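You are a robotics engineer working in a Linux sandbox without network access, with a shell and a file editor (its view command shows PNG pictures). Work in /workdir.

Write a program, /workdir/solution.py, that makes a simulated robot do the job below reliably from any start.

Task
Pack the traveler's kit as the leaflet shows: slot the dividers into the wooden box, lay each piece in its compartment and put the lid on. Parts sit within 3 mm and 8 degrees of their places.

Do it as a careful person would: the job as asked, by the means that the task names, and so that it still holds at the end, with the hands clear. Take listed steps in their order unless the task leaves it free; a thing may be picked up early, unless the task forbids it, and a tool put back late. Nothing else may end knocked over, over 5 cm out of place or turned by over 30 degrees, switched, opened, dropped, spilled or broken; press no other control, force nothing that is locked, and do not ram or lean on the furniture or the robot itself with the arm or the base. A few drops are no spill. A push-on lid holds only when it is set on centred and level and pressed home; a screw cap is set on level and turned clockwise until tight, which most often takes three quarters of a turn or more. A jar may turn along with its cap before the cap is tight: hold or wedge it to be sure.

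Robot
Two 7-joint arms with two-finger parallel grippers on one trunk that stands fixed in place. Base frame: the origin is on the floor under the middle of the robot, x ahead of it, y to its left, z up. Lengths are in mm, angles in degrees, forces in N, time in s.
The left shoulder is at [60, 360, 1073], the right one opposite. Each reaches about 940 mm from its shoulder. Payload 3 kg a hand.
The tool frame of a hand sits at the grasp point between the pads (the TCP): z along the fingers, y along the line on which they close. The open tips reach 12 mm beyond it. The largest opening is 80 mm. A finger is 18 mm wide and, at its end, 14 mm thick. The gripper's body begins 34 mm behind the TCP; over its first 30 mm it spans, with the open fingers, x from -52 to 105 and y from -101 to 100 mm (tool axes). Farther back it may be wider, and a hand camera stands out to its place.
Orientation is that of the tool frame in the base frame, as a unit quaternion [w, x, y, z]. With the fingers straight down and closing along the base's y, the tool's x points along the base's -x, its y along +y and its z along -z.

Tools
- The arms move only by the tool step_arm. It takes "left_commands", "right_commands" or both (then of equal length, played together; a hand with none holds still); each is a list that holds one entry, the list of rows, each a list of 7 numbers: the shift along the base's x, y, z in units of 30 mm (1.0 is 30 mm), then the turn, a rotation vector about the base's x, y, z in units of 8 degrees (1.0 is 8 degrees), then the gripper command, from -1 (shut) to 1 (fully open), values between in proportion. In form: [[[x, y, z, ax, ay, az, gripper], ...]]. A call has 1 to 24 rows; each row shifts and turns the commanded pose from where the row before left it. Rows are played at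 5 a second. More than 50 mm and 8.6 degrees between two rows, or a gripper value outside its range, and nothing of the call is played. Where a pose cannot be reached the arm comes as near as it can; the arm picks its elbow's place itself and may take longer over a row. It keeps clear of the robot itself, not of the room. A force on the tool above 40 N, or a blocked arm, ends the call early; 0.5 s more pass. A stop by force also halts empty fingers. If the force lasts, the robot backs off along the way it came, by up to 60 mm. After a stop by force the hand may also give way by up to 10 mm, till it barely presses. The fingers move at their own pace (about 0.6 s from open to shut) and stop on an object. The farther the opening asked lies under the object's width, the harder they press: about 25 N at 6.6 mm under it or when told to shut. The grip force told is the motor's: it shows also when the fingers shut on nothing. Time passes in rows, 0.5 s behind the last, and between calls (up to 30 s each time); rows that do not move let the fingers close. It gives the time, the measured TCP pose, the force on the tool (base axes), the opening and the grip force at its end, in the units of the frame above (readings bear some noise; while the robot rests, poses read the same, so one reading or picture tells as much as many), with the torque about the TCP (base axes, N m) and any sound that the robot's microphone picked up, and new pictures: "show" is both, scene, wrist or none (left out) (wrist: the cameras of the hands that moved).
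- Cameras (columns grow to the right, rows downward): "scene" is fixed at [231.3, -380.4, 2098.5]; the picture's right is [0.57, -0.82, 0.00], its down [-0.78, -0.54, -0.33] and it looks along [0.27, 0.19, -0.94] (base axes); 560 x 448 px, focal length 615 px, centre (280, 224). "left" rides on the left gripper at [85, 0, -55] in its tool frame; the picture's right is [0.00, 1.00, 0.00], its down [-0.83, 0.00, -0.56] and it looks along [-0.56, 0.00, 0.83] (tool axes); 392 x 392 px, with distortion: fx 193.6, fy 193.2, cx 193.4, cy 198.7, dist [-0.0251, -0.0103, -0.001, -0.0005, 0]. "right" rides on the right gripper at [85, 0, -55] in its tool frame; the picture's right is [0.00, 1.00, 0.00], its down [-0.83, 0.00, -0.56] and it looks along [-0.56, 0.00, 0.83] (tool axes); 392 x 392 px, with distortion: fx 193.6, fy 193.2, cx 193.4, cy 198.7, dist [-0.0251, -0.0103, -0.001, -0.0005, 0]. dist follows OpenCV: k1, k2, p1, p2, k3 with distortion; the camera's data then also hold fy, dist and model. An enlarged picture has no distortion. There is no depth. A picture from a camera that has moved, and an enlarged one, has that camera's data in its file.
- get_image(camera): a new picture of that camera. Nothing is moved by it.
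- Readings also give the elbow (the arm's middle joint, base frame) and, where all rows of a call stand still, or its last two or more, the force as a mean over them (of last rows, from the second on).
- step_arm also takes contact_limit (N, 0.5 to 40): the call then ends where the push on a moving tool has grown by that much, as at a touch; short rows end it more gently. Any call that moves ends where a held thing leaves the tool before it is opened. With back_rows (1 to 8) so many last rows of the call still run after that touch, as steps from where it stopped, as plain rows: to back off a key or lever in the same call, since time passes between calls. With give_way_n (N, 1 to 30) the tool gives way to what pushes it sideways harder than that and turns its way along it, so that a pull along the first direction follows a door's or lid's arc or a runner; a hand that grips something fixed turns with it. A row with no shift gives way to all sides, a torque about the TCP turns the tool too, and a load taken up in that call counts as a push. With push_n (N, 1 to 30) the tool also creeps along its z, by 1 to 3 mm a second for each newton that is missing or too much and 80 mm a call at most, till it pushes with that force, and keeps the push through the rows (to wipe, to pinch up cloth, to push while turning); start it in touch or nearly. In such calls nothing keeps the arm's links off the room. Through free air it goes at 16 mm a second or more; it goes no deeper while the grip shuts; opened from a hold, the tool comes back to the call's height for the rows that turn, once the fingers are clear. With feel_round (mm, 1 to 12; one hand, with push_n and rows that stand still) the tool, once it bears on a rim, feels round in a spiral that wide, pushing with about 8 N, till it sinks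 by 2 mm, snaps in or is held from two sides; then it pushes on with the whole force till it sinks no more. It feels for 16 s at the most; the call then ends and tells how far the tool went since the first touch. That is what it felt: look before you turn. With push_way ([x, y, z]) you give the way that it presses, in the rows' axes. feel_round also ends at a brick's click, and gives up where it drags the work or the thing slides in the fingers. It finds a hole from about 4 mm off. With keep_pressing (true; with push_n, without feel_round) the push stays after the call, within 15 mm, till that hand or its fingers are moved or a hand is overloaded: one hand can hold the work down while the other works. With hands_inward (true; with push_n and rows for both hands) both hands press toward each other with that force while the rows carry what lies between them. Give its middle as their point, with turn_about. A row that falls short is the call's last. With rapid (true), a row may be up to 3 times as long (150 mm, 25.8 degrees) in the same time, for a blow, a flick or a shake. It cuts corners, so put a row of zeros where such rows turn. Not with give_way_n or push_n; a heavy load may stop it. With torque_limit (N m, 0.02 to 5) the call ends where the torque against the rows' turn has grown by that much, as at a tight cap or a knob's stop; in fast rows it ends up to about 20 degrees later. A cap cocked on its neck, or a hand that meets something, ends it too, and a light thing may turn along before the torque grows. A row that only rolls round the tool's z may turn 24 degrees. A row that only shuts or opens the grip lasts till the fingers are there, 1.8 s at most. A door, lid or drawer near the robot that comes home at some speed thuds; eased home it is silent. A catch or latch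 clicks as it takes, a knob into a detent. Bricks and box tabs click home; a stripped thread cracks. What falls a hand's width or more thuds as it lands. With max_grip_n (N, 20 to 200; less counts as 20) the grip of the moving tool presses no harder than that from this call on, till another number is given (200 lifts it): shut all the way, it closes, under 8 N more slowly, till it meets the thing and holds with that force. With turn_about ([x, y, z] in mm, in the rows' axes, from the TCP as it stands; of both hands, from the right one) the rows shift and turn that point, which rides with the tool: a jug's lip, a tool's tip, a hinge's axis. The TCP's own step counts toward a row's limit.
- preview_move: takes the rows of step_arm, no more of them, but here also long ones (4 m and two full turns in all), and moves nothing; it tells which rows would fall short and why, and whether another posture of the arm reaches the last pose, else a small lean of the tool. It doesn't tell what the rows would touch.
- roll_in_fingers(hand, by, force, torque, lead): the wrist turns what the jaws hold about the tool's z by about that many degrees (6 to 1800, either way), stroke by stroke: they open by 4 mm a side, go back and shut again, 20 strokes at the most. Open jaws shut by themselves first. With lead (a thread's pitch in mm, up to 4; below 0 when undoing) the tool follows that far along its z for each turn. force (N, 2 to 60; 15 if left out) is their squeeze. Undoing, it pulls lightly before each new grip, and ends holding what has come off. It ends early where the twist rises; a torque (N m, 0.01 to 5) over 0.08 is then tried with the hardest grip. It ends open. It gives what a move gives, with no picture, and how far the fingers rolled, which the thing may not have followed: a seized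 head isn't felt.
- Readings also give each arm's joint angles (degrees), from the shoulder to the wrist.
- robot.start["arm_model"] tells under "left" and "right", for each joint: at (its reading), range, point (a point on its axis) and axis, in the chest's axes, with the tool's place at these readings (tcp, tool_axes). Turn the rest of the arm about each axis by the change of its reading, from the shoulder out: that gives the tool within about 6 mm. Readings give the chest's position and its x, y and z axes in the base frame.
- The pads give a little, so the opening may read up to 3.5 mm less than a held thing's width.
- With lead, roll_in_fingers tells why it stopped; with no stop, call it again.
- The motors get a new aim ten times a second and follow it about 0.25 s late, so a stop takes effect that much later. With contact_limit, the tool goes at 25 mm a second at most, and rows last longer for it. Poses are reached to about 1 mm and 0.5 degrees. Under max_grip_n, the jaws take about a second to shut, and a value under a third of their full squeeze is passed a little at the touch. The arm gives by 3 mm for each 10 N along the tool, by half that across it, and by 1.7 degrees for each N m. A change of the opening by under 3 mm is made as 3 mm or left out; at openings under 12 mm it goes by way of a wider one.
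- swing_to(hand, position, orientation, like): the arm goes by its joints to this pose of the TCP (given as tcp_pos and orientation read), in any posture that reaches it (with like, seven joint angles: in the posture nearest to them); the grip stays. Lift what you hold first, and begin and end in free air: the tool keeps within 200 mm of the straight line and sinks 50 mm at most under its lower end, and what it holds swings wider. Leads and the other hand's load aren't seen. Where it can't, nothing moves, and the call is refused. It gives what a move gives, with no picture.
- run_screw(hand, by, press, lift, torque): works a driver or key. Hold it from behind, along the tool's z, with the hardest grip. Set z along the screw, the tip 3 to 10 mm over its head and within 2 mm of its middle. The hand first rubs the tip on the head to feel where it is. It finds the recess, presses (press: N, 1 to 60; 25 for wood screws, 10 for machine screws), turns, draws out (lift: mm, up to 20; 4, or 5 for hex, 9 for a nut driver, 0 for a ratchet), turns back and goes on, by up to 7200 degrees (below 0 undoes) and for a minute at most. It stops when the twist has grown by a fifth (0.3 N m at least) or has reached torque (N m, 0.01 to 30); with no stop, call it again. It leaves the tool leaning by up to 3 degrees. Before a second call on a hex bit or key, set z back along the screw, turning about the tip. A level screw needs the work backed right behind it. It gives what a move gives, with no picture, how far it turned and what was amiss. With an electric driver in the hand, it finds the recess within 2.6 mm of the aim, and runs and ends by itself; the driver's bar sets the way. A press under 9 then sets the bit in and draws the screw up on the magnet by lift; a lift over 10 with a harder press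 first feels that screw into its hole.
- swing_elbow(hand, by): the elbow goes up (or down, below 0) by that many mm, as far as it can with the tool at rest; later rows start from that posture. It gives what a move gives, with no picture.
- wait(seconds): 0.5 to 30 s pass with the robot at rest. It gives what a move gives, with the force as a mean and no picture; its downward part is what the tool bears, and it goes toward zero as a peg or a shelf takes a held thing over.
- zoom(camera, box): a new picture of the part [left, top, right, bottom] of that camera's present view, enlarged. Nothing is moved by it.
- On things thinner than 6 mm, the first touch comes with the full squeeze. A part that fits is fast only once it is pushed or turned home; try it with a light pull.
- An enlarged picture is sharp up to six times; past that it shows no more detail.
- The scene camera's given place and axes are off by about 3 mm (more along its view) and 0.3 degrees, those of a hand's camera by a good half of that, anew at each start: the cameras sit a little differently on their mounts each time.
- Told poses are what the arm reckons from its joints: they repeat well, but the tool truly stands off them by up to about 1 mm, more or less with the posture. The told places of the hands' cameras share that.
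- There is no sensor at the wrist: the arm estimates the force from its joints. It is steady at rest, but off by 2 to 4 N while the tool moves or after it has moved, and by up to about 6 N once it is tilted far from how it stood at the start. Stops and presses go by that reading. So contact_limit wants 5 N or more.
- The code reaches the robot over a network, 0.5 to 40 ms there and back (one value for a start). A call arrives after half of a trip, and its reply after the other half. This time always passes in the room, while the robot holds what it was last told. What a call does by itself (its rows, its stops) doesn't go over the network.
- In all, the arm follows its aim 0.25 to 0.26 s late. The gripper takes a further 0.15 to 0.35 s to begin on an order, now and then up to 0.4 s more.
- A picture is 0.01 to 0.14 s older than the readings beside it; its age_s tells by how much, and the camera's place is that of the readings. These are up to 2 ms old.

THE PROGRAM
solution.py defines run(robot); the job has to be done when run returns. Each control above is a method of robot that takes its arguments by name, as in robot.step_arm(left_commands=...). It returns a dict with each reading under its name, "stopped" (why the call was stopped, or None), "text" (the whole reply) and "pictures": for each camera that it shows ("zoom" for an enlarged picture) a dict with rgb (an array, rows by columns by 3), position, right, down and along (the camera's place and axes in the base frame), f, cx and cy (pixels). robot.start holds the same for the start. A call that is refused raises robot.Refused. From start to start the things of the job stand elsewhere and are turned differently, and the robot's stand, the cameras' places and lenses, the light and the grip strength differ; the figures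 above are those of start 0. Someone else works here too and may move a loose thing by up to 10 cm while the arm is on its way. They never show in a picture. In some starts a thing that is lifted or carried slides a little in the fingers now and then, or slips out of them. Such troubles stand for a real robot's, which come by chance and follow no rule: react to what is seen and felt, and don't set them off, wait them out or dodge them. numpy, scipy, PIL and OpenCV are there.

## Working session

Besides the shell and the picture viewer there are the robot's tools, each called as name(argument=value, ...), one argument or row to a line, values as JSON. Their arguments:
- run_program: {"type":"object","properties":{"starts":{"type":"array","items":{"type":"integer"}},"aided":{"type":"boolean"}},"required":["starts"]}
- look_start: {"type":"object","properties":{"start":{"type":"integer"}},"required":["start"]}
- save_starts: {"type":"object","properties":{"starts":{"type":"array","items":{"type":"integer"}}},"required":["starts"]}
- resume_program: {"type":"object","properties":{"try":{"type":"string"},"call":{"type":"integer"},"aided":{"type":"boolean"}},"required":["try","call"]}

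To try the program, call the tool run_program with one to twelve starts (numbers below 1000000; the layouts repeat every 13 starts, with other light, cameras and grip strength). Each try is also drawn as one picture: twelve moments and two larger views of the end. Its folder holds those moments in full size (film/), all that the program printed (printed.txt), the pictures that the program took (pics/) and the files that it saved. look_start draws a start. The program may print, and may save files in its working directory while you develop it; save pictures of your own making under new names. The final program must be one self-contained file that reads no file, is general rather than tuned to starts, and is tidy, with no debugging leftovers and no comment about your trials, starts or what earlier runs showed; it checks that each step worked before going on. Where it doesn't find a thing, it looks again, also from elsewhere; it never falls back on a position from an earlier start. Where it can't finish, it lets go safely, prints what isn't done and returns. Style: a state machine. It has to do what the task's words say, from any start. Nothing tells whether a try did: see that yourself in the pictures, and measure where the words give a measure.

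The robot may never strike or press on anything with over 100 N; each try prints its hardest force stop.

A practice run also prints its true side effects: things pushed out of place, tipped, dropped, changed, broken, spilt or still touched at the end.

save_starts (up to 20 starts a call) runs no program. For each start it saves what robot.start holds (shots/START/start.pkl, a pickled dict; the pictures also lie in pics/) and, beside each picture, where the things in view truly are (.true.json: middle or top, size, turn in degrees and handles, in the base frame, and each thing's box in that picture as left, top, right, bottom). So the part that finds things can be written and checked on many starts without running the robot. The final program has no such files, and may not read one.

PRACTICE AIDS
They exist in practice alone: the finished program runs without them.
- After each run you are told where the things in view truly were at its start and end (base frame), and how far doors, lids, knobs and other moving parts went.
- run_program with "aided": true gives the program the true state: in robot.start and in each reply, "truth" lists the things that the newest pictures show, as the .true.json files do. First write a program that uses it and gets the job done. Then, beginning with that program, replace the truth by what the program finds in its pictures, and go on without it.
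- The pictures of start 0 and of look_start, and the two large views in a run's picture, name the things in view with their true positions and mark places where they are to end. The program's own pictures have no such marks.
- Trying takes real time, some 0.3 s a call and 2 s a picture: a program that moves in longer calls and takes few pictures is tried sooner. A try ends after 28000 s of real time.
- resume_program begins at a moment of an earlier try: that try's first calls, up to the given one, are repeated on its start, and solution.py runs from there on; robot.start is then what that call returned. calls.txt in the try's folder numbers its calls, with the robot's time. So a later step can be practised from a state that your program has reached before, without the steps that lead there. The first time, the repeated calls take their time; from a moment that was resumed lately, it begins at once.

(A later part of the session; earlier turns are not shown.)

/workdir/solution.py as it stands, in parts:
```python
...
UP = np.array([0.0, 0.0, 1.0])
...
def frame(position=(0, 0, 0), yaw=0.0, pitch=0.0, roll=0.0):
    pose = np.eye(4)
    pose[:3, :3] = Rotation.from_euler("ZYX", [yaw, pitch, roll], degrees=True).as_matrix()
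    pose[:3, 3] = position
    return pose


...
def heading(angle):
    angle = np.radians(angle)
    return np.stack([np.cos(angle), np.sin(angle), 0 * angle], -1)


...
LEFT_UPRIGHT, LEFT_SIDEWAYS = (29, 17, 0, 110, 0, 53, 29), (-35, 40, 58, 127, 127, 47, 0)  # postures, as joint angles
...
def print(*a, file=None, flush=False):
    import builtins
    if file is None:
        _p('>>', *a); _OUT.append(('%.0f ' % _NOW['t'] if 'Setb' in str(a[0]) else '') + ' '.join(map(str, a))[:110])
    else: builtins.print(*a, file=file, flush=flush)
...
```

```bash
cd /workdir; cat dev/t/show.py | head -50; grep -h "rummage" runs/042_start13[0-5]/log.txt | cut -c1-170 | head -60
```

```text
# usage: show.py RUN fitids(f12) / picids(p3) ... [-s size] [-c cols]
exec(open('/workdir/dev/t/lib.py').read())
def loadrun(r):
    d=glob.glob(f'/workdir/runs/{r}*')[0]
    L=pickle.load(open(d+'/log.pkl','rb'))
    for p in L['pics']: p['rgb']=cv2.imdecode(p['png'],1)
    return L
if __name__=='__main__':
    a=sys.argv[2:]; size=448; cols=3
    if '-s' in a: i=a.index('-s'); size=int(a[i+1]); del a[i:i+2]
    if '-c' in a: i=a.index('-c'); cols=int(a[i+1]); del a[i:i+2]
    L=loadrun(sys.argv[1]); ims=[];lab=[]
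    for x in a:
        if x[0]=='p': ims.append(L['pics'][int(x[1:])]['rgb']); lab.append(x)
        else:
            im={}
            for y in x[1:].split('+'):
                f=L['fits'][int(y)]
                for vi in f['views']:
                    v=mkview(L['pics'][vi],f['mount'])
                    im[vi]=draw(v,f['out'],KINDS[f['name']].edges,[(f['out'],WALLS)] if f['name']=='box' else [],im=im.get(vi))
            for vi in im: ims.append(im[vi]); lab.append(f'{x} p{vi}')
    ims=[(255*(i/255.)**0.7) for i in ims]
    mont(ims,cols,'a.png',lab,size)
 130.3   rummage31 long divider v[15, 16] q0.93 [654.8  42.2 746.5] -100.9/3.9 moved [-11.4 -13.9   6.5] -6.3 err [-0.3  0.4 -0.6] 0.1 tilt 4
 130.3   rummage32 long divider v[15, 16] q0.25 [596.8  83.2 769.4] 80.4/80.8 moved [-47.6 -75.1  29.4] 175.0 err [-47.5  40.4   9.6] -178.6 tilt 4
 152.7   rummage31 long divider v[15, 16] q0.44 [640.7  98.5 756.9] -79.2/2.9 moved [ 14.9 -35.1  16.9] -1.9 err [-63.4 -30.   23.9] 6.8 tilt 101
 152.7   rummage32 long divider v[15, 16] q0.68 [693.2 127.4 743.9] -85.3/80.0 moved [-1.8 22.4  3.9] -7.9 err [ 0.  -0.7 -2. ] 0.7 tilt 101
 232.9   rummage47 long divider v[23, 24] q0.49 [701.9  63.9 738. ] -89.5/31.7 moved [63.5  4.  -2. ] -3.8 err [  3.5 -63.6   3.4] -4.5 tilt 101
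 232.9   rummage48 long divider v[23, 24] q0.69 [696.8 135.8 734.9] -85.8/83.6 moved [-8.6  4.2 -5.1] -0.1 err [  3.7   7.6 -10.3] -0.8 tilt 101
 275.3   rummage62 long divider v[30, 31] q0.50 [699.1  84.2 741.4] 92.2/27.5 moved [52.  -1.6  1.4] 178.1 err [  0.1 -43.9   7.1] 177.2 tilt 101
 275.3   rummage63 long divider v[30, 31] q0.65 [695.1 133.5 739.1] -86.0/81.4 moved [ 2.4 -2.  -0.9] -0.1 err [ 1.9  5.3 -6.5] -1.0 tilt 101
 313.6   rummage76 long divider v[36, 37] q0.46 [700.9  60.9 741.1] -89.0/29.3 moved [72.8  0.7  1.1] -3.0 err [  2.2 -66.8   6.6] -4.0 tilt 101
 313.6   rummage77 long divider v[36, 37] q0.65 [693.7 127.3 744.1] -85.2/79.5 moved [ 6.1 -1.8  4.1] 0.7 err [ 0.5 -0.8 -1.9] -0.2 tilt 101
 393.1   rummage92 long divider v[44, 45] q0.44 [699.9  89.5 740.5] -87.3/28.3 moved [38.   2.9  0.5] -1.8 err [  1.  -37.5   6.2] -2.3 tilt 101
 393.1   rummage93 long divider v[44, 45] q0.65 [695.4 127.1 741.3] -85.4/81.0 moved [0.2 1.3 1.3] 0.1 err [ 2.2 -0.1 -4.4] -0.4 tilt 101
 477.3   rummage108 long divider v[52, 53] q0.47 [699.2  78.4 742.2] 92.5/33.0 moved [49.   0.5  2.2] 178.0 err [  0.1 -49.5  10.5] 177.5 tilt 90
 477.3   rummage109 long divider v[52, 53] q0.80 [695.1 127.3 739.3] -85.1/89.5 moved [ 0.1  0.2 -0.7] 0.4 err [ 1.1 -0.8 -1.6] -0.1 tilt 90
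 562.6   rummage124 long divider v[60, 61] q0.39 [697.5  87.5 746.7] 93.5/30.3 moved [39.9 -0.7  6.7] 178.8 err [ -3.  -40.8  15.2] 179.5 tilt 90
 562.6   rummage125 long divider v[60, 61] q0.79 [695.4 127.9 740.9] -85.7/89.3 moved [-0.5  0.6  0.9] -0.3 err [ 0.4 -0.3 -0.3] 0.3 tilt 90
 641.3   rummage140 long divider v[68, 69] q0.39 [684.4 109.1 751.9] -86.1/1.4 moved [ 17.9 -12.7  11.9] -0.5 err [-21.6 -19.7  21.9] -1.1 tilt 90
 641.3   rummage141 long divider v[68, 69] q0.80 [695.8 128.3 741.1] -85.6/89.3 moved [-0.4  0.1  1.1] 0.0 err [ 0.8  0.2 -0. ] -0.6 tilt 90
 722.8   rummage156 long divider v[76, 77] q0.35 [686.7 107.  746.1] -87.2/1.8 moved [ 20.7 -10.9   6.1] -1.8 err [-18.4 -21.6  14.1] -1.2 tilt 100
 722.8   rummage157 long divider v[76, 77] q0.65 [695.  128.  743.7] -85.9/80.4 moved [ 0.4 -0.9  3.7] -0.5 err [ 0.8 -0.2 -1.2] 0.1 tilt 100
 208.1   rummage41 first short divider v[25, 26] q0.47 [662.1 -24.8 737.6] 77.2/6.3 moved [  0.  -16.1  -2.4] 5.3 err [ 9.8  1.  -1.5] -179.8 tilt 92
 208.1   rummage42 first short divider v[25, 26] q0.91 [641.3 -24.2 749.5] 77.3/89.4 moved [-5.9  3.8  9.5] 5.3 err [ 0.   0.3 -0.4] -179.7 tilt 92
 281.0   rummage56 first short divider v[32, 33] q0.48 [654.  -25.2 737.9] 83.6/6.5 moved [  2.  -12.4  -2.1] 6.3 err [ 9.9  1.5 -1.1] 179.6 tilt 91
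 281.0   rummage57 first short divider v[32, 33] q0.90 [633.4 -26.8 749.9] 83.7/89.0 moved [-4.1  7.4  9.9] 6.3 err [ 0.3 -0.   0.1] 179.7 tilt 91
 352.7   rummage71 first short divider v[39, 40] q0.45 [656.6 -20.6 754.4] 83.9/6.3 moved [  8.4 -22.5  14.4] 0.3 err [12.5  6.2 15.3] 179.9 tilt 91
 352.7   rummage72 first short divider v[39, 40] q0.89 [633.4 -26.8 749.5] 83.9/89.5 moved [-0.3 -0.1  9.5] 0.3 err [ 0.3  0.  -0.4] 179.9 tilt 91
 423.5   rummage86 first short divider v[46, 47] q0.46 [632.5 -23.  736.5] 83.9/7.2 moved [ 3.6  1.2 -3.5] -0.3 err [-11.7   3.6  -2.6] 179.9 tilt 91
 423.5   rummage87 first short divider v[46, 47] q0.91 [633.2 -26.9 749.3] 84.0/89.4 moved [-0.2  0.1  9.3] -0.2 err [ 0.1 -0.1 -0.6] -180.0 tilt 91
 285.2   rummage75 second short divider v[39, 40] q0.39 [719.5  89.7 739.4] 92.1/1.0 moved [-28.5 -43.8  -0.6] -5.6 err [147.5  11.5   6.4] 170.1 tilt 102
 285.2   rummage76 second short divider v[39, 40] q0.57 [763.9  99.2 748. ] -89.0/82.9 moved [-25. -89.   8.] 173.4 err [180.9  21.    2.6] -11.0 tilt 102
 322.1   rummage90 second short divider v[45, 46] q0.47 [717.  128.7 741.8] 91.3/0.0 moved [ 10.1 -46.4   1.8] -6.5 err [145.   50.7   8.8] 169.3 tilt 102
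 322.1   rummage91 second short divider v[45, 46] q0.53 [742.2  84.3 745.6] 94.6/83.2 moved [-37.2 -65.4   5.6] -3.2 err [  5.1 179.1  -9.1] -90.4 tilt 0
 385.5   rummage106 second short divider v[52, 53] q0.59 [749.7  99.5 747.7] 92.7/2.6 moved [12.2 -9.5  7.7] -1.1 err [177.8  21.1  14.7] 170.7 tilt 102
 385.5   rummage107 second short divider v[52, 53] q0.59 [739.7  87.2 748.9] 91.6/82.2 moved [0.5 1.3 8.9] -2.3 err [178.6   9.5   6.3] 169.6 tilt 102
 421.7   rummage121 second short divider v[58, 59] q0.59 [749.8  99.4 747.7] 91.7/0.8 moved [ 11.9 -10.4   7.7] -0.0 err [177.8  21.3  14.7] 169.7 tilt 102
 421.7   rummage122 second short divider v[58, 59] q0.69 [845.5 101.9 765.8] -75.8/82.7 moved [  11.6 -106.1   25.8] -167.5 err [ 86.8 193.5   8.4] 99.2 tilt 0
 493.0   rummage138 second short divider v[65, 66] q0.51 [717.2 127.1 741.2] 91.7/0.6 moved [  9.  -46.5   1.2] -5.9 err [145.2  49.    8.2] 169.7 tilt 102
 493.0   rummage139 second short divider v[65, 66] q0.41 [742.7 126.8 743.2] 95.0/79.0 moved [  5.4 -71.7   3.2] -2.5 err [181.4  49.5   1.4] 173.0 tilt 102
 531.4   rummage154 second short divider v[71, 72] q0.43 [716.1 131.2 743.1] 91.1/0.2 moved [ 13.1 -46.2   3.1] -6.7 err [144.1  53.2  10.1] 169.1 tilt 102
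 531.4   rummage155 second short divider v[71, 72] q0.27 [681.8 123.1 741. ] 95.7/74.2 moved [  9.7 -11.1   1. ] -2.1 err [120.3  46.3  -0. ] 173.7 tilt 102
 565.4   rummage169 second short divider v[77, 78] q0.32 [719.4 107.3 739.1] 92.6/1.6 moved [-11.1 -46.2  -0.9] -5.2 err [147.4  28.9   6.1] 170.6 tilt 102
 565.4   rummage170 second short divider v[77, 78] q0.55 [742.7  86.  744.8] 92.0/82.4 moved [-35.3 -66.5   4.8] -5.8 err [  5.6 180.3  -9.7] -93.0 tilt 0
 133.7   rummage41 long divider v[16, 17] q0.61 [675.3  52.9 750.5] 91.7/9.8 moved [-19.    1.6  10.5] -2.8 err [ -2.7  83.8 -15.7] -179.3 tilt 11
 133.7   rummage42 long divider v[16, 17] q0.50 [681.2   3.4 768.4] 94.6/78.4 moved [-68.7  -0.4  28.4] 0.1 err [ -7.5  31.7 -10.8] -176.4 tilt 11
 176.2   rummage56 long divider v[23, 24] q0.61 [676.   52.1 748.7] 91.8/9.6 moved [-19.6   0.6   8.7] -2.7 err [ -2.1  83.  -17.4] -179.2 tilt 11
 176.2   rummage57 long divider v[23, 24] q0.54 [679.1   7.7 739.3] 94.7/84.6 moved [-64.1   1.   -0.7] 0.3 err [ 12.   37.5 -36.7] -176.3 tilt 11
 219.0   rummage71 long divider v[30, 31] q0.46 [676.1  31.7 754.4] 90.7/13.1 moved [-21.7   0.4  14.4] -1.0 err [ -2.   63.2 -11.9] 179.7 tilt 11
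 219.0   rummage72 long divider v[30, 31] q0.47 [674.6  12.8 759.7] 91.4/77.7 moved [-40.5   2.4  19.7] -0.3 err [  7.4  42.5 -14.9] -179.6 tilt 11
 289.0   rummage88 long divider v[38, 39] q0.59 [682.5  54.  750.7] 93.1/8.5 moved [-17.4   1.3  10.7] -2.7 err [ -3.6  84.6 -14.5] -178.9 tilt 11
 289.0   rummage89 long divider v[38, 39] q0.37 [726.9  82.4 748.4] -94.5/75.7 moved [  6.4 -45.7   8.4] 169.8 err [ 51.5 110.6 -24.9] -6.5 tilt 11
 257.2   rummage71 second short divider v[36, 37] q0.39 [737.3 127.8 741.7] 92.7/3.9 moved [ -9.4 -45.8   1.7] -10.4 err [154.4  82.1  11.6] 163.7 tilt 90
 257.2   rummage72 second short divider v[36, 37] q0.72 [776.8 111.7 764.8] -89.2/56.9 moved [-34.  -80.6  24.8] 167.7 err [184.5  66.7  17.7] -18.2 tilt 90
 325.3   rummage87 second short divider v[43, 44] q0.27 [734.9 149.2 740.8] 94.2/0.6 moved [ 11.6 -48.3   0.8] -9.0 err [151.9 104.1  10.8] 165.2 tilt 90
 325.3   rummage88 second short divider v[43, 44] q0.53 [777.1 138.5 764.1] -90.3/55.9 moved [ -8.4 -87.   24.1] 166.5 err [185.   93.5  16.9] -19.3 tilt 90
 390.2   rummage103 second short divider v[50, 51] q0.27 [737.1 126.  742. ] 92.4/3.6 moved [-11.5 -45.3   2. ] -10.8 err [154.1  80.3  12. ] 163.4 tilt 90
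 390.2   rummage104 second short divider v[50, 51] q0.57 [776.8 159.5 764.9] -90.8/55.5 moved [ 12.1 -91.6  24.9] 166.0 err [184.7 114.6  17.7] -19.8 tilt 90
 453.6   rummage119 second short divider v[57, 58] q0.32 [734.3 150.6 741.1] 94.7/0.9 moved [ 13.6 -48.2   1.1] -8.3 err [151.3 105.4  11.1] 165.7 tilt 90
 453.6   rummage120 second short divider v[57, 58] q0.54 [776.5 137.4 765.1] -90.3/54.9 moved [ -8.8 -86.4  25.1] 166.7 err [184.5  92.4  17.8] -19.3 tilt 90
 518.0   rummage135 second short divider v[64, 65] q0.31 [734.6 148.6 741.1] 94.9/0.9 moved [ 11.8 -48.2   1.1] -8.2 err [151.7 103.4  11.1] 165.9 tilt 90
 518.0   rummage136 second short divider v[64, 65] q0.53 [777.7 138.8 763.9] -90.3/54.5 moved [ -7.5 -87.9  23.9] 166.7 err [185.7  93.8  16.5] -19.3 tilt 90
```

```bash
cd /workdir; sed -n 1,317p dev/p2.py
```

```text
# ----------------------------------------------------------------------------------- seeing

CAMERA_PLACE = np.array([85.0, 0.0, -55.0])
CAMERA_AXES = np.array([[0, 1, 0], [-0.8264, 0, -0.5632], [-0.5632, 0, 0.8264]])
GREY = np.array([-0.02, -0.11])
GAMMA = 1.5
HUES = {  # hue, its tolerance, least and greatest saturation, in log colour ratios
    "red": (-5, 13, 0.7, 9), "pink": (15, 17, 0.27, 0.72), "wood": (-50, 26, 0.17, 9),
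    "yellow": (-67, 11, 0.3, 9), "green": (-145, 18, 0.22, 9), "teal": (180, 17, 0.3, 9),
    "blue": (130, 24, 0.2, 9),
}


def soft_step(value, width):
    return np.clip(0.5 + value / (2 * width), 0, 1)


def hand_blocks(opening):
    """The gripper's body and fingers as blocks (x, y, length, width, bottom, top) in the tool frame."""
    layers = ((-0.3, 15.5, -5, 13), (1, 25, -18, -5), (7, 35, -36, -18))
    fingers = [block(21, outer - inner, high, 0, side * (opening + inner + outer) / 2, low)
               for side in (-1, 1) for inner, outer, low, high in layers]
    return [block(68, 220, -34, bottom=-76), *fingers]


def blocked(eye, points, pose, blocks):
    """Which of the points the blocks at this pose hide from the eye."""
    back = inverse(pose)
    eye, rays = apply(back, eye), apply(back, points) - apply(back, eye)
    rays = np.where(np.abs(rays) < 1e-6, 1e-6, rays)
    hidden = np.zeros(len(points), bool)
    for x, y, length, width, bottom, top in blocks:
        first = (np.array([x - length / 2, y - width / 2, bottom]) - eye) / rays
        second = (np.array([x + length / 2, y + width / 2, top]) - eye) / rays
        enter, leave = np.minimum(first, second).max(1), np.maximum(first, second).min(1)
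        hidden |= (enter + 0.003 < leave) & (enter < 0.993) & (leave > 0)
    return hidden


def in_sight(tool, points, screens):
    """Which points the camera would see, past the (pose, blocks) screens, with the hand at this pose."""
    local = (apply(inverse(tool), points) - CAMERA_PLACE) @ CAMERA_AXES.T
    seen = (np.abs(local[:, :2]) < 0.9 * local[:, 2:]).all(1)
    for pose, blocks in [(tool, hand_blocks(20)), *screens]:
        seen &= ~blocked(apply(tool, CAMERA_PLACE), points, pose, blocks)
    return seen


class View:
    """An enlarged picture of a hand camera, with the state of that hand."""

    def __init__(self, picture, tool, opening, mount):
        self.tool, self.opening, self.mount = tool, opening, mount
        self.screens = [(tool, hand_blocks(opening))]
        self.told = frame(apply(tool, CAMERA_PLACE))  # from the tool's reading, so that camera and fingers agree
        self.told[:3, :3] = np.transpose([picture[axis] for axis in ("right", "down", "along")])
        self.focal, self.centre = picture["f"], np.array([picture["cx"], picture["cy"]]) - 0.5
        light = np.log(cv2.GaussianBlur(picture["rgb"].astype(np.float32), (0, 0), 0.7) + 12)
        self.tones = np.dstack([light.mean(2), light[..., 0] - light[..., 1], light[..., 2] - light[..., 1]])
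        self.size = np.array(self.tones.shape[1::-1])
        plain = self.tones[np.linalg.norm(self.tones[..., 1:] - GREY, axis=-1) < 0.16]
        self.grey = np.median(plain, axis=0) if len(plain) > 5000 else np.float32([4.8, *GREY])

    def camera(self, mount=None):
        """The camera's pose, corrected by how it truly sits on its mount."""
        seat = self.tool @ frame(CAMERA_PLACE)
        return seat @ (self.mount if mount is None else mount) @ inverse(seat) @ self.told

    def project(self, points, mount=None):
        local = apply(inverse(self.camera(mount)), points)
        return self.focal * local[:, :2] / np.maximum(local[:, 2:], 1e-3) + self.centre

    def shows(self, points, screens=()):
        """Which points lie in the picture, clear of the hand and of the (pose, blocks) screens."""
        pixels = self.project(points)
        seen = ((pixels > 3) & (pixels < self.size - 4)).all(1)
        for pose, blocks in [*self.screens, *screens]:
            seen[seen] = ~blocked(self.camera()[:3, 3], points[seen], pose, blocks)
        return seen

    def sample(self, pixels, image=None):
        image = self.tones if image is None else image
        count = pixels.size // 2
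        rows = np.resize(np.clip(pixels, -9, 9999).astype(np.float32), (count // 1000 + 1, 1000, 2))
        values = cv2.remap(image, rows, None, cv2.INTER_LINEAR, borderMode=cv2.BORDER_REPLICATE)
        return values.reshape(-1, *image.shape[2:])[:count].reshape(pixels.shape[:-1] + image.shape[2:])

    def colour(self, name):
        """For each pixel, how much it is of that colour, from 0 to 1."""
        chroma = self.tones[..., 1:] - self.grey[1:]
        saturation = np.linalg.norm(chroma, axis=-1)
        if name in HUES:
            hue, tolerance, least, most = HUES[name]
            off = np.abs(wrap(np.degrees(np.arctan2(chroma[..., 1], chroma[..., 0])) - hue))
            return soft_step(tolerance - off, 5) * soft_step(np.minimum(saturation - least, most - saturation), 0.06)
        return soft_step(0.2 - saturation, 0.05) * soft_step(self.tones[..., 0] - self.grey[0] - 0.25, 0.1)


def edge_profiles(view, pixels, normals, reach, golden):
    """How sharply the picture changes along each normal, and its brightness, at every half pixel within reach."""
    steps = np.arange(-reach - 1, reach + 1.1, 0.5)
    across = pixels[:, None] + steps[:, None] * normals[:, None]
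    along = normals[:, None, ::-1] * [1, -1]
    tones = sum(view.sample(across + side * along) for side in (-1.5, 0, 1.5)) / 3
    change = (tones[:, 4:] - tones[:, :-4]) * np.float32([1.0, 1.3, 1.3])
    change = np.maximum(-1.5 * change[..., 2], 0) if golden else np.linalg.norm(change, axis=-1)
    return np.stack([np.maximum(change - 0.8 * cv2.blur(change, (21, 1)), 0), tones[:, 2:-2, 0], change], -1)


def facing(edges, eye):
    sight = unit(eye - edges[:, :3])
    return np.maximum((edges[:, 6:9] * sight).sum(1), (edges[:, 9:] * sight).sum(1)) > 0.06


def edge_evidence(views, edges, place, values, screens, radius, golden):
    """Edge profiles at the model's visible edge points, and how each value shifts these points."""
    profiles, slopes = [], []
    for view in views:
        pose, mount = place(view, values)
        points = apply(pose, edges[:, :3])
        keep = facing(edges, apply(inverse(pose), view.camera()[:3, 3])) & view.shows(points, screens(pose))
        if not keep.any():
            continue
        pixels = view.project(points[keep], mount)
        tangents = view.project(apply(pose, edges[keep, :3] + 0.1 * edges[keep, 3:6]), mount) - pixels
        normals = unit(tangents)[:, ::-1] * [1, -1]
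        columns = []
        for nudge in np.eye(len(values)) * 0.01:
            pose, mount = place(view, values + nudge)
            columns.append(((view.project(apply(pose, edges[keep, :3]), mount) - pixels) * normals).sum(1) / 0.01)
        slopes.append(np.column_stack(columns))
        profiles.append(edge_profiles(view, pixels, normals, radius, golden))
    if not slopes:
        return np.zeros(0), np.zeros(0)
    return np.vstack(profiles), np.vstack(slopes)


def best_shift(profiles, slopes, ranges):
    """The change of the values, within their ranges, that lays most model points on edges."""
    random = np.random.default_rng(0)
    strength = profiles / (profiles + 0.06)
    count, middle = len(profiles), profiles.shape[1] // 2
    scale = np.minimum(np.sqrt((slopes ** 2).mean(0)) * ranges, middle / 2)
    trials = random.uniform(-1, 1, (2500, len(ranges)))
    trials[0] = 0
    for blur in np.geomspace(max(scale.max() / 10, 1.0), 0.6, 5):
        smooth = cv2.GaussianBlur(strength, (0, 1), 2 * blur)
        index = np.rint(2 * (trials * ranges) @ slopes.T).astype(int) + middle
        scores = smooth[np.arange(count), np.clip(index, 0, 2 * middle)].mean(1)
        best = trials[np.argsort(-scores)[:60]]
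        spread = random.normal(size=(1200, len(ranges))) * np.minimum(blur / np.maximum(scale, 1e-6), 0.4)
        trials = np.clip(np.vstack([best, np.tile(best, (20, 1)) + spread]), -1, 1)
    return best[0] * ranges


def align(views, edges, place, ranges, screens=lambda pose: (), golden=False):
    """Finds the values for which place(view, values) -> (pose, mount) lays the edges on the pictures.

    Returns them with the share of the visible edge points that the pictures bear out.
    """
    ranges = np.asarray(ranges, float)
    values = np.zeros(len(ranges))
    for radius, share in ((60, 1.0), (24, 0.25)):
        profiles, slopes = edge_evidence(views, edges, place, values, screens, radius, golden)
        if len(slopes) < 10:
            return values, 0.0
        values += best_shift(profiles[..., 0], slopes, share * ranges)
    for radius in (3, 2, 2):
        profiles, slopes = edge_evidence(views, edges, place, values, screens, radius, golden)
        if len(slopes) < 10:
            return values, 0.0
        sharpness, light, change = profiles.transpose(2, 0, 1)
        strength = sharpness.max(1) / (sharpness.max(1) + 0.06)
        change = change * np.exp(GAMMA * (light - light[:, :1]))  # in log tones an edge shifts to its dark side
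        peaks = np.maximum(change - 0.7 * change.max(1, keepdims=True), 0) + 1e-9
        offsets = peaks @ np.linspace(-radius, radius, peaks.shape[1]) / peaks.sum(1)
        change = np.zeros(len(values))
        for _ in range(4):
            weights = strength ** 2 / (1 + ((offsets - slopes @ change) / 0.6) ** 2)
            stiffness = 4 / ranges ** 2
            change = np.linalg.solve(slopes.T @ (slopes * weights[:, None]) + np.diag(stiffness),
                                     slopes.T @ (weights * offsets) - stiffness * values)
        values += change
    scale = views[0].focal / np.linalg.norm((views[0].camera() - place(views[0], values)[0])[:3, 3])
    borne = (np.abs(offsets - slopes @ change) < np.clip(0.55 * scale, 1, 1.5)) & (strength > 0.33)
    stakes = slopes[:, :2] ** 2
    return values, float(min(borne.mean(), 2 * (borne @ stakes / stakes.sum(0)).min()))


CELL = 2.0
CORNER = np.array([480.0, -720.0])
SHAPE = (280, 560)


def cell_points(z):
    return at_height(grid(np.arange(SHAPE[0]), np.arange(SHAPE[1])) * CELL + CORNER, z)


def cells_of(points):
    """The index of the cells in which the points lie."""
    cells = np.rint((points[..., :2] - CORNER) / CELL).astype(int).clip(0, np.array(SHAPE) - 1)
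    return cells[..., 0], cells[..., 1]


def paint(raster, outline, value, corner=CORNER, cell=CELL):
    corners = np.rint((outline[:, :2] - corner)[:, ::-1] / cell * 16).astype(np.int32)
    return cv2.fillPoly(raster, [corners], float(value), shift=4)


def footprint(name, pose, margin=0.0):
    return apply(pose, at_height(KINDS[name].outline(margin), 0))[:, :2]


def corners_of(name, pose):
    outline = KINDS[name].outline()
    return apply(pose, np.vstack([at_height(outline, 0), at_height(outline, KINDS[name].size[2])]))


def colour_map(views, colour, z):
    """How much of that colour the pictures show in each cell of the level plane at z."""
    points = cell_points(z)
    total, count = np.zeros((2, len(points)), np.float32)
    for view in views:
        seen = view.shows(points)
        total[seen] += view.sample(view.project(points[seen]), view.colour(colour))
        count += seen
    return (total / np.maximum(count, 1)).reshape(SHAPE)


def search(views, kind, allowed, base=TABLE):
    """The level pose, with its middle in an allowed cell, at which the patches match best, and the match."""
    maps = {colour: colour_map(views, colour, base + kind.face) for colour in {p[1] for p in kind.patches}}
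    half = int(max(np.linalg.norm(p[0], axis=1).max() for p in kind.patches) / CELL) + 2
    best = (-np.inf, None)
    for yaw in np.arange(0, kind.turn, 3 if kind.size[0] > 100 else 7.5) if kind.turn else [0.0]:
        match = 0
        for colour, plane in maps.items():
            weights = np.zeros((2 * half + 1,) * 2, np.float32)
            for outline, _, weight in [p for p in kind.patches if p[1] == colour]:
                paint(weights, apply(frame(yaw=yaw), at_height(outline, 0)), weight, -half * CELL)
            for weight in set(np.unique(weights)) - {0}:
                weights[weights == weight] /= (weights == weight).sum()
            match = match + cv2.filter2D(plane, -1, weights, borderType=cv2.BORDER_CONSTANT)
        match = np.where(allowed, match, -9)
        cell = np.unravel_index(match.argmax(), SHAPE)
        if match[cell] > best[0]:
            best = float(match[cell]), frame((*(CORNER + CELL * np.array(cell)), base), yaw)
    return best[1], best[0]


def border(plane, starts, yaws, sideways):
    """The line through one of the starts past which the plane's value rises most.

    It is given as a pose whose x points across the line, at one of the yaws.
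    """
    best = (-np.inf, None)
    for yaw in yaws:
        offsets = apply(frame(yaw=yaw), grid([-10, -6, -2, 2, 6, 10], sideways, [0]))[:, :2]
        values = plane[cells_of(starts[:, None] + offsets)].reshape(len(starts), 2, -1).mean(2)
        rise = values[:, 1] - values[:, 0]
        if rise.max() > best[0]:
            best = float(rise.max()), frame((*starts[rise.argmax()], TABLE), yaw)
    return best[1]


def box_model(fittings):
    """The edges and blocks of the box with these dividers in it."""
    edges, blocks = [KINDS["box"].edges], list(WALLS)
    for name in fittings:
        place, length = PLACES[name], KINDS[name].size[0]
        top = rim(oblong(length, 3), 22, 4).reshape(-1, 4, 3) @ place[:3, :3].T
        edges.append(top.reshape(-1, 12) + np.pad(place[:3, 3], (0, 9)))
        blocks.append(block(*np.abs(place[:2, :2] @ (length, 3)), FLOOR + 22, *place[:2, 3]))
    return np.vstack(edges), blocks


def fit(views, name, pose, shift=4.0, turn=4.0, rise=0.0, lean=0.0, screens=(), fittings=()):
    """The pose near the given one that fits the pictures best, and how well it does.

    shift and lean may be pairs: along and across the thing, and lengthwise and sideways.
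    """
    edges, own = box_model(fittings) if name == "box" else (KINDS[name].edges, [])
    ranges = np.array([*np.broadcast_to(shift, 2), rise, turn, *np.broadcast_to(lean, 2)], float)
    middle = upper_face(pose) if lies_flat(pose) else frame((0, 0, KINDS[name].face))

    def place(_, values):
        change = np.zeros(6)
        change[ranges > 0] = values
        return pose @ middle @ frame(change[:3], *change[3:]) @ inverse(middle), None

    values, quality = align(views, edges, place, ranges[ranges > 0], lambda at: [(at, own), *screens],
                            KINDS[name].golden)
    return place(None, values)[0], quality


def exposed(views, name, pose, screens):
    """How far a fit at that pose can be trusted: less and less as more of the thing would be out of sight."""
    edges = KINDS[name].edges
    top = apply(pose, edges[edges[:, 11] > 0, :3])
    return min(1.0, np.mean([view.shows(top, screens).mean() for view in views]) / 0.9) ** 2


def best_of(fits, views, name, screens):
    """The best of these (pose, quality) fits, with the quality that is left once hidden parts are allowed for."""
    fits = [(pose, quality * exposed(views, name, pose, screens)) for pose, quality in fits]
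    return max(fits, key=lambda found: found[1])


def fit_held(views, name, tool, held):
    """Like fit for a thing in the jaws, where it can only slide and pivot between the pads. Poses are the tool's."""
    ranges = [6, 6, 6, 1.2, 4 if name == "lid" else 0.5]

    def place(_, values):
        return tool @ frame((values[0], values[3], values[1]), 0, values[2]) @ held @ frame(yaw=values[4]), None

    values, quality = align(views, KINDS[name].edges, place, ranges, golden=KINDS[name].golden)
```

```bash
cd /workdir; python3 dev/t/show.py 042_start135 p25 p28 p36 p37 -s 448 -c 4 && cp view/a.png view/b.png; python3 dev/t/show.py 042_start134 f41 -s 448 -c 2; python3 - <<'EOF'
import cv2,numpy as np
a=cv2.imread('/workdir/view/a.png');b=cv2.imread('/workdir/view/b.png')
s=cv2.imread('/workdir/start0/pics/000_scene.png'); s=cv2.resize(s,(560,448))
row=np.hstack([a,s,np.zeros((448,b.shape[1]-a.shape[1]-560,3),np.uint8)])
cv2.imwrite('/workdir/view/c.png',np.vstack([b,row]))
EOF
```

```text
(no output)
```

View /workdir/view/c.png

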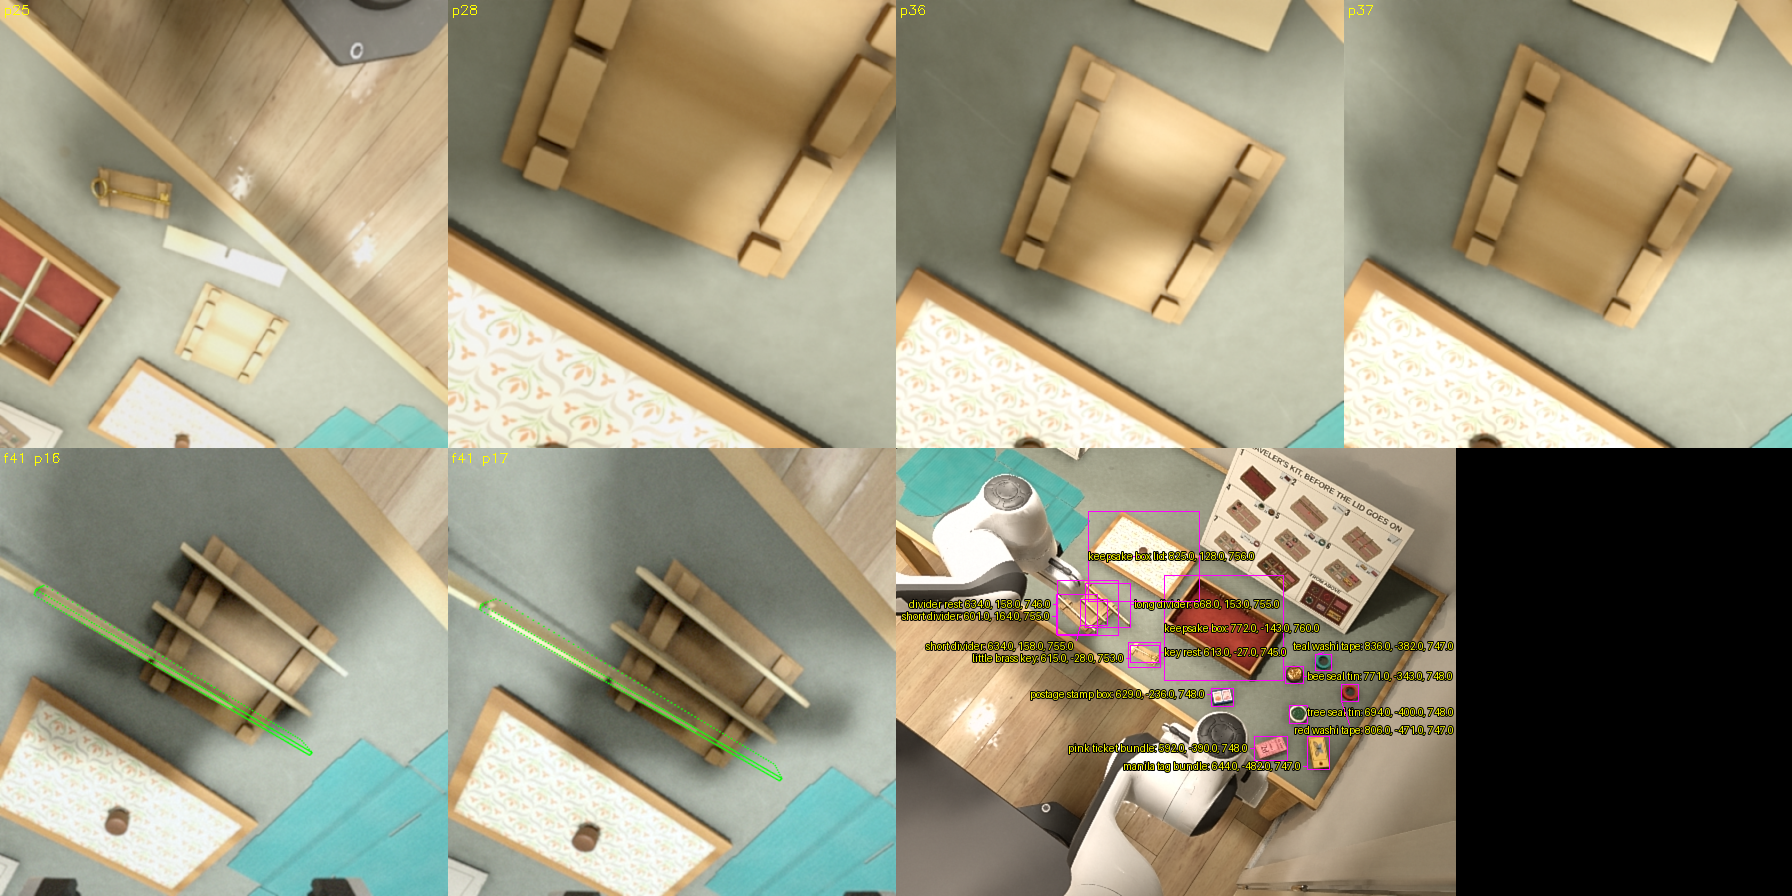

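```bash
cd /workdir; ls runs | wc -l; for d in runs/0[2-4]*; do [ -f $d/log.txt ] || continue; grep -q INJECT $d/log.txt && continue; n=$(grep -c "STATE level" $d/log.txt); [ $n -gt 0 ] || continue; s=$(grep -A2 "SETBACK the held thing slipped" $d/log.txt | grep "STATE recover" | sed 's/.*recover //' | tr '\n' ';'); echo "$(basename $d) $s"; done > /tmp/slips.txt; wc -l /tmp/slips.txt; grep ";" /tmp/slips.txt; grep -B6 -A3 "REFUSED" runs/042_start132/log.txt | cut -c1-200 | head -24;  grep -B2 "REFUSED" runs/042_start131/log.txt | cut -c1-200 | head -12; grep -n "swing" runs/040*/log.txt | cut -c1-200; cat dev/xh.py
```

```text
133
67 /tmp/slips.txt
026_start40 manila tags;
028_start43 long divider;lid;
028_start45 red tape;
028_start47 red tape;
029_start42 bee tin;
031_start60 teal tape;teal tape;
031_start62 manila tags;
031_start63 second short divider;lid;
031_start64 bee tin;
031_start65 bee tin;red tape;
032_start68 manila tags;
032_start72 teal tape;
037_start79 first short divider;
037_start92 second short divider;
039_start118 long divider;tree tin;
041_start79 teal tape;
 232.0 #171 step_ l n6 [664.2, 27.5, 762.8] yaw -102.5 lean 6.9 w 31.1 F [-1.2, -0.8, 1.9] q [30, 50, -1, 89, -9, 43, -66, 211] {'contact_limit': 10}  
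 233.1 #172 step_ l n1 [664.1, 27.6, 762.7] yaw -102.5 lean 6.9 w 21.1 F [-1.2, -0.8, 1.8] q [30, 50, -1, 89, -9, 43, -66, 211]   
 234.4 #173 step_ l n4 [663.8, 28.1, 777.7] yaw -102.5 lean 6.9 w 21.1 F [-0.6, -2.1, -1.8] q [30, 49, 0, 90, -9, 44, -66, 213]   
 234.4 STATE hand_over first short divider
 236.6 #174 step_ l n8 [664.1, 27.5, 929.7] yaw -102.5 lean 6.9 w 21.1 F [-0.6, -2.0, -0.8] q [29, 34, 1, 90, -8, 58, -68, 238]   
 237.5 #175 step_ l n2 [649.6, -10.3, 930.5] yaw -102.8 lean 0.4 w 21.1 F [-1.8, -1.0, 0.9] q [28, 34, 5, 90, -4, 56, -69, 237]   
 237.5 REFUSED swing_to it found no way there; nothing moved
 237.5 >> Setback: it found no way there; nothing moved.
 237.5 STATE recover first short divider
 238.6 #176 step_ l n3 [649.6, -10.1, 930.4] yaw -102.8 lean 0.3 w 21.1 F [-1.9, -1.2, 0.8] q [28, 34, 5, 90, -4, 56, -69, 237]   
--
 305.8 #224 step_ l n1 [650.0, 26.7, 764.9] yaw -96.5 lean 6.9 w 20.7 F [0.2, -2.0, 1.0] q [26, 49, 5, 91, -15, 44, -56, 226]   
 307.1 #225 step_ l n4 [650.0, 26.8, 779.9] yaw -96.5 lean 6.9 w 20.7 F [0.9, -2.3, -1.5] q [26, 47, 6, 92, -15, 45, -56, 228]   
 307.1 STATE hand_over first short divider
 309.2 #226 step_ l n8 [650.0, 27.0, 929.7] yaw -96.5 lean 6.9 w 20.7 F [0.1, -1.3, -1.7] q [24, 33, 8, 93, -13, 58, -58, 252]   
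 310.2 #227 step_ l n2 [650.2, -9.8, 930.2] yaw -96.3 lean 0.2 w 20.7 F [-1.8, -0.2, 0.1] q [23, 35, 11, 90, -8, 56, -60, 249]   
 311.1 #228 swing l n0 [650.0, -10.0, 930.1] yaw -96.5 lean 0.2 w 20.7 F [-0.1, -0.2, -1.5] q [31, 34, 2, 90, -1, 55, -64, 232]   
 311.1 REFUSED swing_to it found no way there; nothing moved
 311.1 >> Setback: it found no way there; nothing moved.
 311.1 STATE recover first short divider
 312.2 #229 step_ l n3 [650.1, -9.7, 929.9] yaw -96.3 lean 0.2 w 20.7 F [-0.1, -0.1, -1.6] q [31, 34, 2, 90, -1, 55, -64, 232]   
--
 376.1 #275 step_ l n6 [650.3, 28.1, 764.1] yaw -95.9 lean 7.6 w 30.7 F [-0.8, -0.6, 1.0] q [27, 47, 2, 97, 11, 34, -77, 227] {'contact_limit': 10}  
 377.2 #276 step_ l n1 [650.3, 28.1, 764.0] yaw -95.9 lean 7.6 w 21.1 F [-0.8, -0.6, 1.1] q [27, 47, 2, 97, 11, 34, -77, 227]   
 186.7 #121 step_ l n9 [711.8, 26.5, 929.6] yaw -85.7 lean 0.4 w 20.7 F [-1.6, 1.3, 1.8] q [24, 41, 4, 78, -4, 61, -57, 244]   
 188.0 #122 step_ l n4 [649.8, -10.2, 929.6] yaw -85.7 lean 0.2 w 20.7 F [-2.2, 1.4, 2.1] q [28, 34, 6, 90, -4, 56, -52, 239]   
 188.0 REFUSED swing_to it found no way there; nothing moved
--
 347.1 #238 step_ l n9 [712.4, 26.7, 929.8] yaw -85.7 lean 0.4 w 20.7 F [-3.9, -0.7, 0.4] q [23, 42, 6, 78, -5, 61, -56, 247]   
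 348.4 #239 step_ l n4 [650.4, -10.4, 929.7] yaw -85.5 lean 0.2 w 20.7 F [-1.3, -0.8, 1.3] q [26, 35, 7, 90, -5, 56, -51, 242]   
 348.4 REFUSED swing_to it found no way there; nothing moved
--
 428.7 #296 step_ l n9 [713.1, 26.0, 930.2] yaw -85.4 lean 0.4 w 20.7 F [-0.3, 0.6, -0.4] q [28, 41, -1, 78, 1, 60, -59, 236]   
 430.0 #297 step_ l n4 [650.3, -9.7, 930.3] yaw -85.4 lean 0.2 w 20.7 F [-0.2, -0.4, 1.0] q [32, 34, 0, 90, 0, 55, -53, 230]   
 430.0 REFUSED swing_to it found no way there; nothing moved
--
2:   1.8 #2 swing r n0 [480.2, -340.6, 1084.5] yaw -0.1 lean 0.1 w 80.0 F [0.1, -0.4, -1.0] q [0, -23, 2, 140, 1, 62, 2, -357]   
5:   5.5 #5 swing l n0 [600.1, 60.2, 1086.1] yaw -0.0 lean 0.0 w 80.0 F [-1.1, 1.0, 0.5] q [32, 12, -3, 101, 1, 67, 29, 288]   
7:  10.0 #7 swing l n0 [600.1, 30.0, 960.1] yaw -180.0 lean 90.0 w 80.0 F [-1.1, 0.7, 1.0] q [-29, 42, 49, 117, 83, 59, -58, 428]   
9:  11.4 #9 swing r n0 [480.0, -340.0, 1042.3] yaw -0.1 lean 0.1 w 80.0 F [0.9, -0.9, -0.9] q [0, -20, 2, 144, 1, 56, 2, -357]   
11:  14.8 #11 swing r n0 [547.3, -232.9, 1042.3] yaw 58.2 lean 0.1 w 80.0 F [-1.1, -1.0, -2.0] q [11, -6, 3, 130, 1, 56, -44, -345]   
13:  18.7 #13 swing r n0 [629.5, -103.8, 1041.7] yaw 128.2 lean 0.2 w 80.0 F [0.4, -0.2, -2.3] q [30, 15, -6, 104, 2, 62, -105, -288]   
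15:  22.0 #15 swing r n0 [689.9, -8.0, 1042.1] yaw 179.9 lean 0.3 w 80.0 F [0.5, 1.2, -1.7] q [33, 34, -5, 75, 3, 72, -152, -235]   
26:  34.6 #21 swing l n0 [599.8, 60.0, 980.1] yaw 0.1 lean 0.2 w 80.0 F [-1.3, 1.7, 2.4] q [29, 17, 0, 109, 0, 53, 29, 276]   
27:  38.4 #22 swing l n0 [599.9, 30.3, 960.1] yaw -120.0 lean 89.8 w 80.0 F [-2.4, 0.7, 3.5] q [-32, 35, 55, 128, 129, 50, -87, 418]   
32:  48.9 #27 swing r n0 [696.7, 42.3, 1042.3] yaw -149.9 lean 0.3 w 80.0 F [1.8, -0.3, 0.4] q [36, 42, -6, 60, 5, 78, -180, -207]   
41:  57.0 #31 swing r n0 [544.9, -243.5, 1072.1] yaw 62.7 lean 0.2 w 80.0 F [2.2, -1.7, 0.2] q [38, -9, -24, 128, -4, 60, -46, -371]   
43:  60.4 #33 swing r n0 [480.3, -340.7, 1071.7] yaw 0.1 lean 0.1 w 80.0 F [-0.9, -0.2, -1.4] q [21, -23, -17, 142, -8, 61, 9, -401]   
45:  65.1 #35 swing l n0 [599.9, 60.0, 980.2] yaw 0.2 lean 0.2 w 80.0 F [-1.7, 0.6, 0.3] q [29, 17, 0, 110, 0, 53, 29, 277]   
46:  69.6 #36 swing l n0 [600.5, 30.1, 960.2] yaw 30.0 lean 89.8 w 80.0 F [-1.7, -0.7, 3.1] q [113, 77, -76, 131, -164, 49, -26, 41]   
51:  77.4 #40 swing l n0 [600.4, 59.7, 979.7] yaw -0.0 lean 0.0 w 80.0 F [-2.6, -1.3, 3.8] q [29, 17, 0, 109, 0, 53, 29, 276]   
52:  81.7 #41 swing l n0 [600.2, 30.1, 960.0] yaw -0.1 lean 90.0 w 80.0 F [-0.9, -1.1, 4.3] q [-67, -77, 100, 121, -119, 16, -68, 42]   
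56:  84.5 #44 swing r n0 [479.8, -339.9, 1050.0] yaw 0.1 lean 0.1 w 80.0 F [-1.2, -1.9, 0.0] q [21, -22, -17, 144, -7, 57, 8, -398]   
58:  89.7 #46 swing l n0 [600.1, 59.1, 979.9] yaw -0.2 lean 0.2 w 80.0 F [-0.7, 0.5, 1.9] q [29, 17, 0, 110, 0, 53, 29, 277]   
59:  96.1 #47 swing l n0 [599.7, 30.0, 960.3] yaw -0.0 lean 90.0 w 80.0 F [-3.2, 2.2, 1.2] q [-55, 99, 80, 124, -5, 21, -188, 568]   
61:  97.5 #49 swing r n0 [479.8, -340.0, 1042.2] yaw 0.1 lean 0.1 w 80.0 F [-2.2, 0.0, -1.4] q [20, -21, -17, 144, -7, 56, 8, -397]   
63: 101.3 #51 swing r n0 [510.0, -8.2, 1042.1] yaw 0.1 lean 0.1 w 80.0 F [-0.5, -2.2, -1.0] q [45, 6, -7, 116, 1, 58, 37, -288]   
71: 105.5 #54 swing r n0 [479.8, -340.0, 1072.0] yaw 0.1 lean 0.1 w 80.0 F [0.7, 0.5, -0.9] q [30, -25, -26, 142, -12, 61, 12, -424]   
73: 112.3 #56 swing l n0 [600.3, 60.1, 979.7] yaw 0.1 lean 0.1 w 80.0 F [-2.0, 0.3, 2.8] q [27, 17, 2, 109, -1, 53, 30, 279]   
74: 116.0 #57 swing l n0 [600.5, 29.9, 960.0] yaw 168.5 lean 89.9 w 80.0 F [-1.8, 2.0, 1.5] q [-40, 45, 64, 126, 127, 42, 86, 462]   
76: 117.5 #59 swing r n0 [480.0, -339.7, 1041.5] yaw 0.1 lean 0.1 w 80.0 F [-2.6, -2.1, -0.3] q [30, -22, -26, 144, -12, 56, 12, -417]   
85: 124.2 #63 swing r n0 [479.8, -339.8, 1072.2] yaw 0.2 lean 0.1 w 80.0 F [-0.1, -0.5, -1.4] q [24, -23, -19, 142, -9, 61, 10, -407]   
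87: 128.8 #65 swing l n0 [599.7, 60.2, 980.5] yaw -0.1 lean 0.2 w 80.0 F [-0.9, 0.6, 2.8] q [27, 17, 2, 110, -1, 53, 30, 279]   
88: 133.4 #66 swing l n0 [600.4, 29.9, 960.3] yaw 75.0 lean 89.9 w 80.0 F [0.8, -1.2, 4.1] q [-52, 87, 77, 132, 164, 51, 16, 560]   
90: 134.8 #68 swing r n0 [479.5, -340.2, 1042.3] yaw 0.2 lean 0.1 w 80.0 F [-0.8, -3.5, -2.1] q [23, -21, -20, 144, -8, 56, 9, -402]   
100: 146.6 #73 swing l n0 [600.3, 60.3, 979.8] yaw -0.1 lean 0.1 w 80.0 F [-0.3, -1.2, 2.6] q [26, 17, 3, 110, -1, 53, 30, 280]   
101: 150.2 #74 swing l n0 [599.8, 29.8, 960.0] yaw 18.5 lean 89.9 w 80.0 F [-0.4, -0.1, 3.6] q [85, 29, -44, 128, -127, 56, 80, 160]   
114: 165.0 #82 swing l n0 [599.8, 59.9, 980.1] yaw -0.2 lean 0.0 w 80.0 F [-0.8, 1.6, 1.0] q [28, 17, 1, 110, 0, 53, 29, 278]   

def experiment(robot):
    P = Packer(robot); L, R = P.left, P.right; r = robot.r
    R.travel(upright(*PARK['right'], 0))
    def quat(p): x, y, z, w = Rotation.from_matrix(p[:3, :3]).as_quat(); return [w, x, y, z]
    def rows(a, b): return [[[*(b - a)[:3, 3] / 30, *turn_from(a, b) / 8, 0]]]
    for down in (1, -1):
        for way in (-90, -60, -30, 0):
            home = upright(600, 60, 980, 0)
            L.travel(home); q0 = L.joints
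            z = heading(way); y = -down * UP; T = frame((600, 30, 960)); T[:3, :3] = np.transpose([np.cross(y, z), y, z])
            try: L.heed(robot.swing_to(hand='left', position=T[:3, 3].tolist(), orientation=quat(T), like=list(q0)))
            except robot.Refused as e: print(down, way, 'refused', str(e)[:60]); continue
            out = []
            for off in (90, 75, 60, 45):
                along = -T[:3, 0]; G = upright(*(T[:3, 3] + off * along + 8 * z + 12 * UP), np.degrees(np.arctan2(along[1], along[0])) + 180)
                if off == 90:
                    if not np.isfinite(strain('right', G)): out.append('strain'); break
                    try: R.travel(shifted(G, 70 * UP + 30 * z))
                    except Setback as e: out.append('travel ' + str(e)[:30]); break
                t = r.preview_move(right_commands=rows(R.aim, G))['text']
                _p(down, way, off, t)
                out.append(f"{off}:{'ok' if 'short' not in t else 'X'}")
            print(down, way, np.round(L.joints).astype(int).tolist(), out)
            R.move(shifted(R.aim, (0, -60, 30))); R.travel(upright(*PARK['right'], 0))
            L.heed(robot.swing_to(hand='left', position=home[:3, 3].tolist(), orientation=quat(home), like=list(q0))); L.aim = home
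```

```bash
cd /workdir; cat > dev/xs.py <<'EOF'

def run(robot):
    def quat(p): x, y, z, w = Rotation.from_matrix(p[:3, :3]).as_quat(); return [w, x, y, z]
    def pose(r):
        w, x, y, z = r['left_orientation']; p = frame(r['left_tcp_pos']); p[:3, :3] = Rotation.from_quat([x, y, z, w]).as_matrix(); return p
    def sw(T, like):
        try:
            r = robot.swing_to(hand='left', position=T[:3, 3].tolist(), orientation=quat(T), **({'like': list(map(float, like))} if like is not None else {}))
            return np.round(r['left_joint angles']).astype(int).tolist(), r['left_width'], r['stopped']
        except robot.Refused as e: return 'X ' + str(e)[:25]
    home = pose(robot.start); q0 = robot.start['left_joint angles']
    for spot in ((650, -10, 930), (600, 30, 960)):
      for way in (-65, -90):
        for down in (1, -1):
            z = heading(way); y = -down * UP; T = frame(spot); T[:3, :3] = np.transpose([np.cross(y, z), y, z])
            out = []
            for like in (q0, LEFT_SIDEWAYS, (-35, 40, 58, 127, 127, 47, -87 * down)):
                out.append(sw(T, like))
                if out[-1][0] != 'X': out.append(sw(home, q0)[0] != 'X')
            print(spot, way, down, *out)
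EOF
cat dev/p[0-5].py dev/xs.py > solution.py; sed -n 172,178p runs/042_start132/calls.txt | cut -c1-200
```

```text
172 233.1 s step_arm
173 234.4 s step_arm
174 236.6 s step_arm
175 237.5 s step_arm
176 238.6 s step_arm
177 239.3 s step_arm
178 240.6 s step_arm
```

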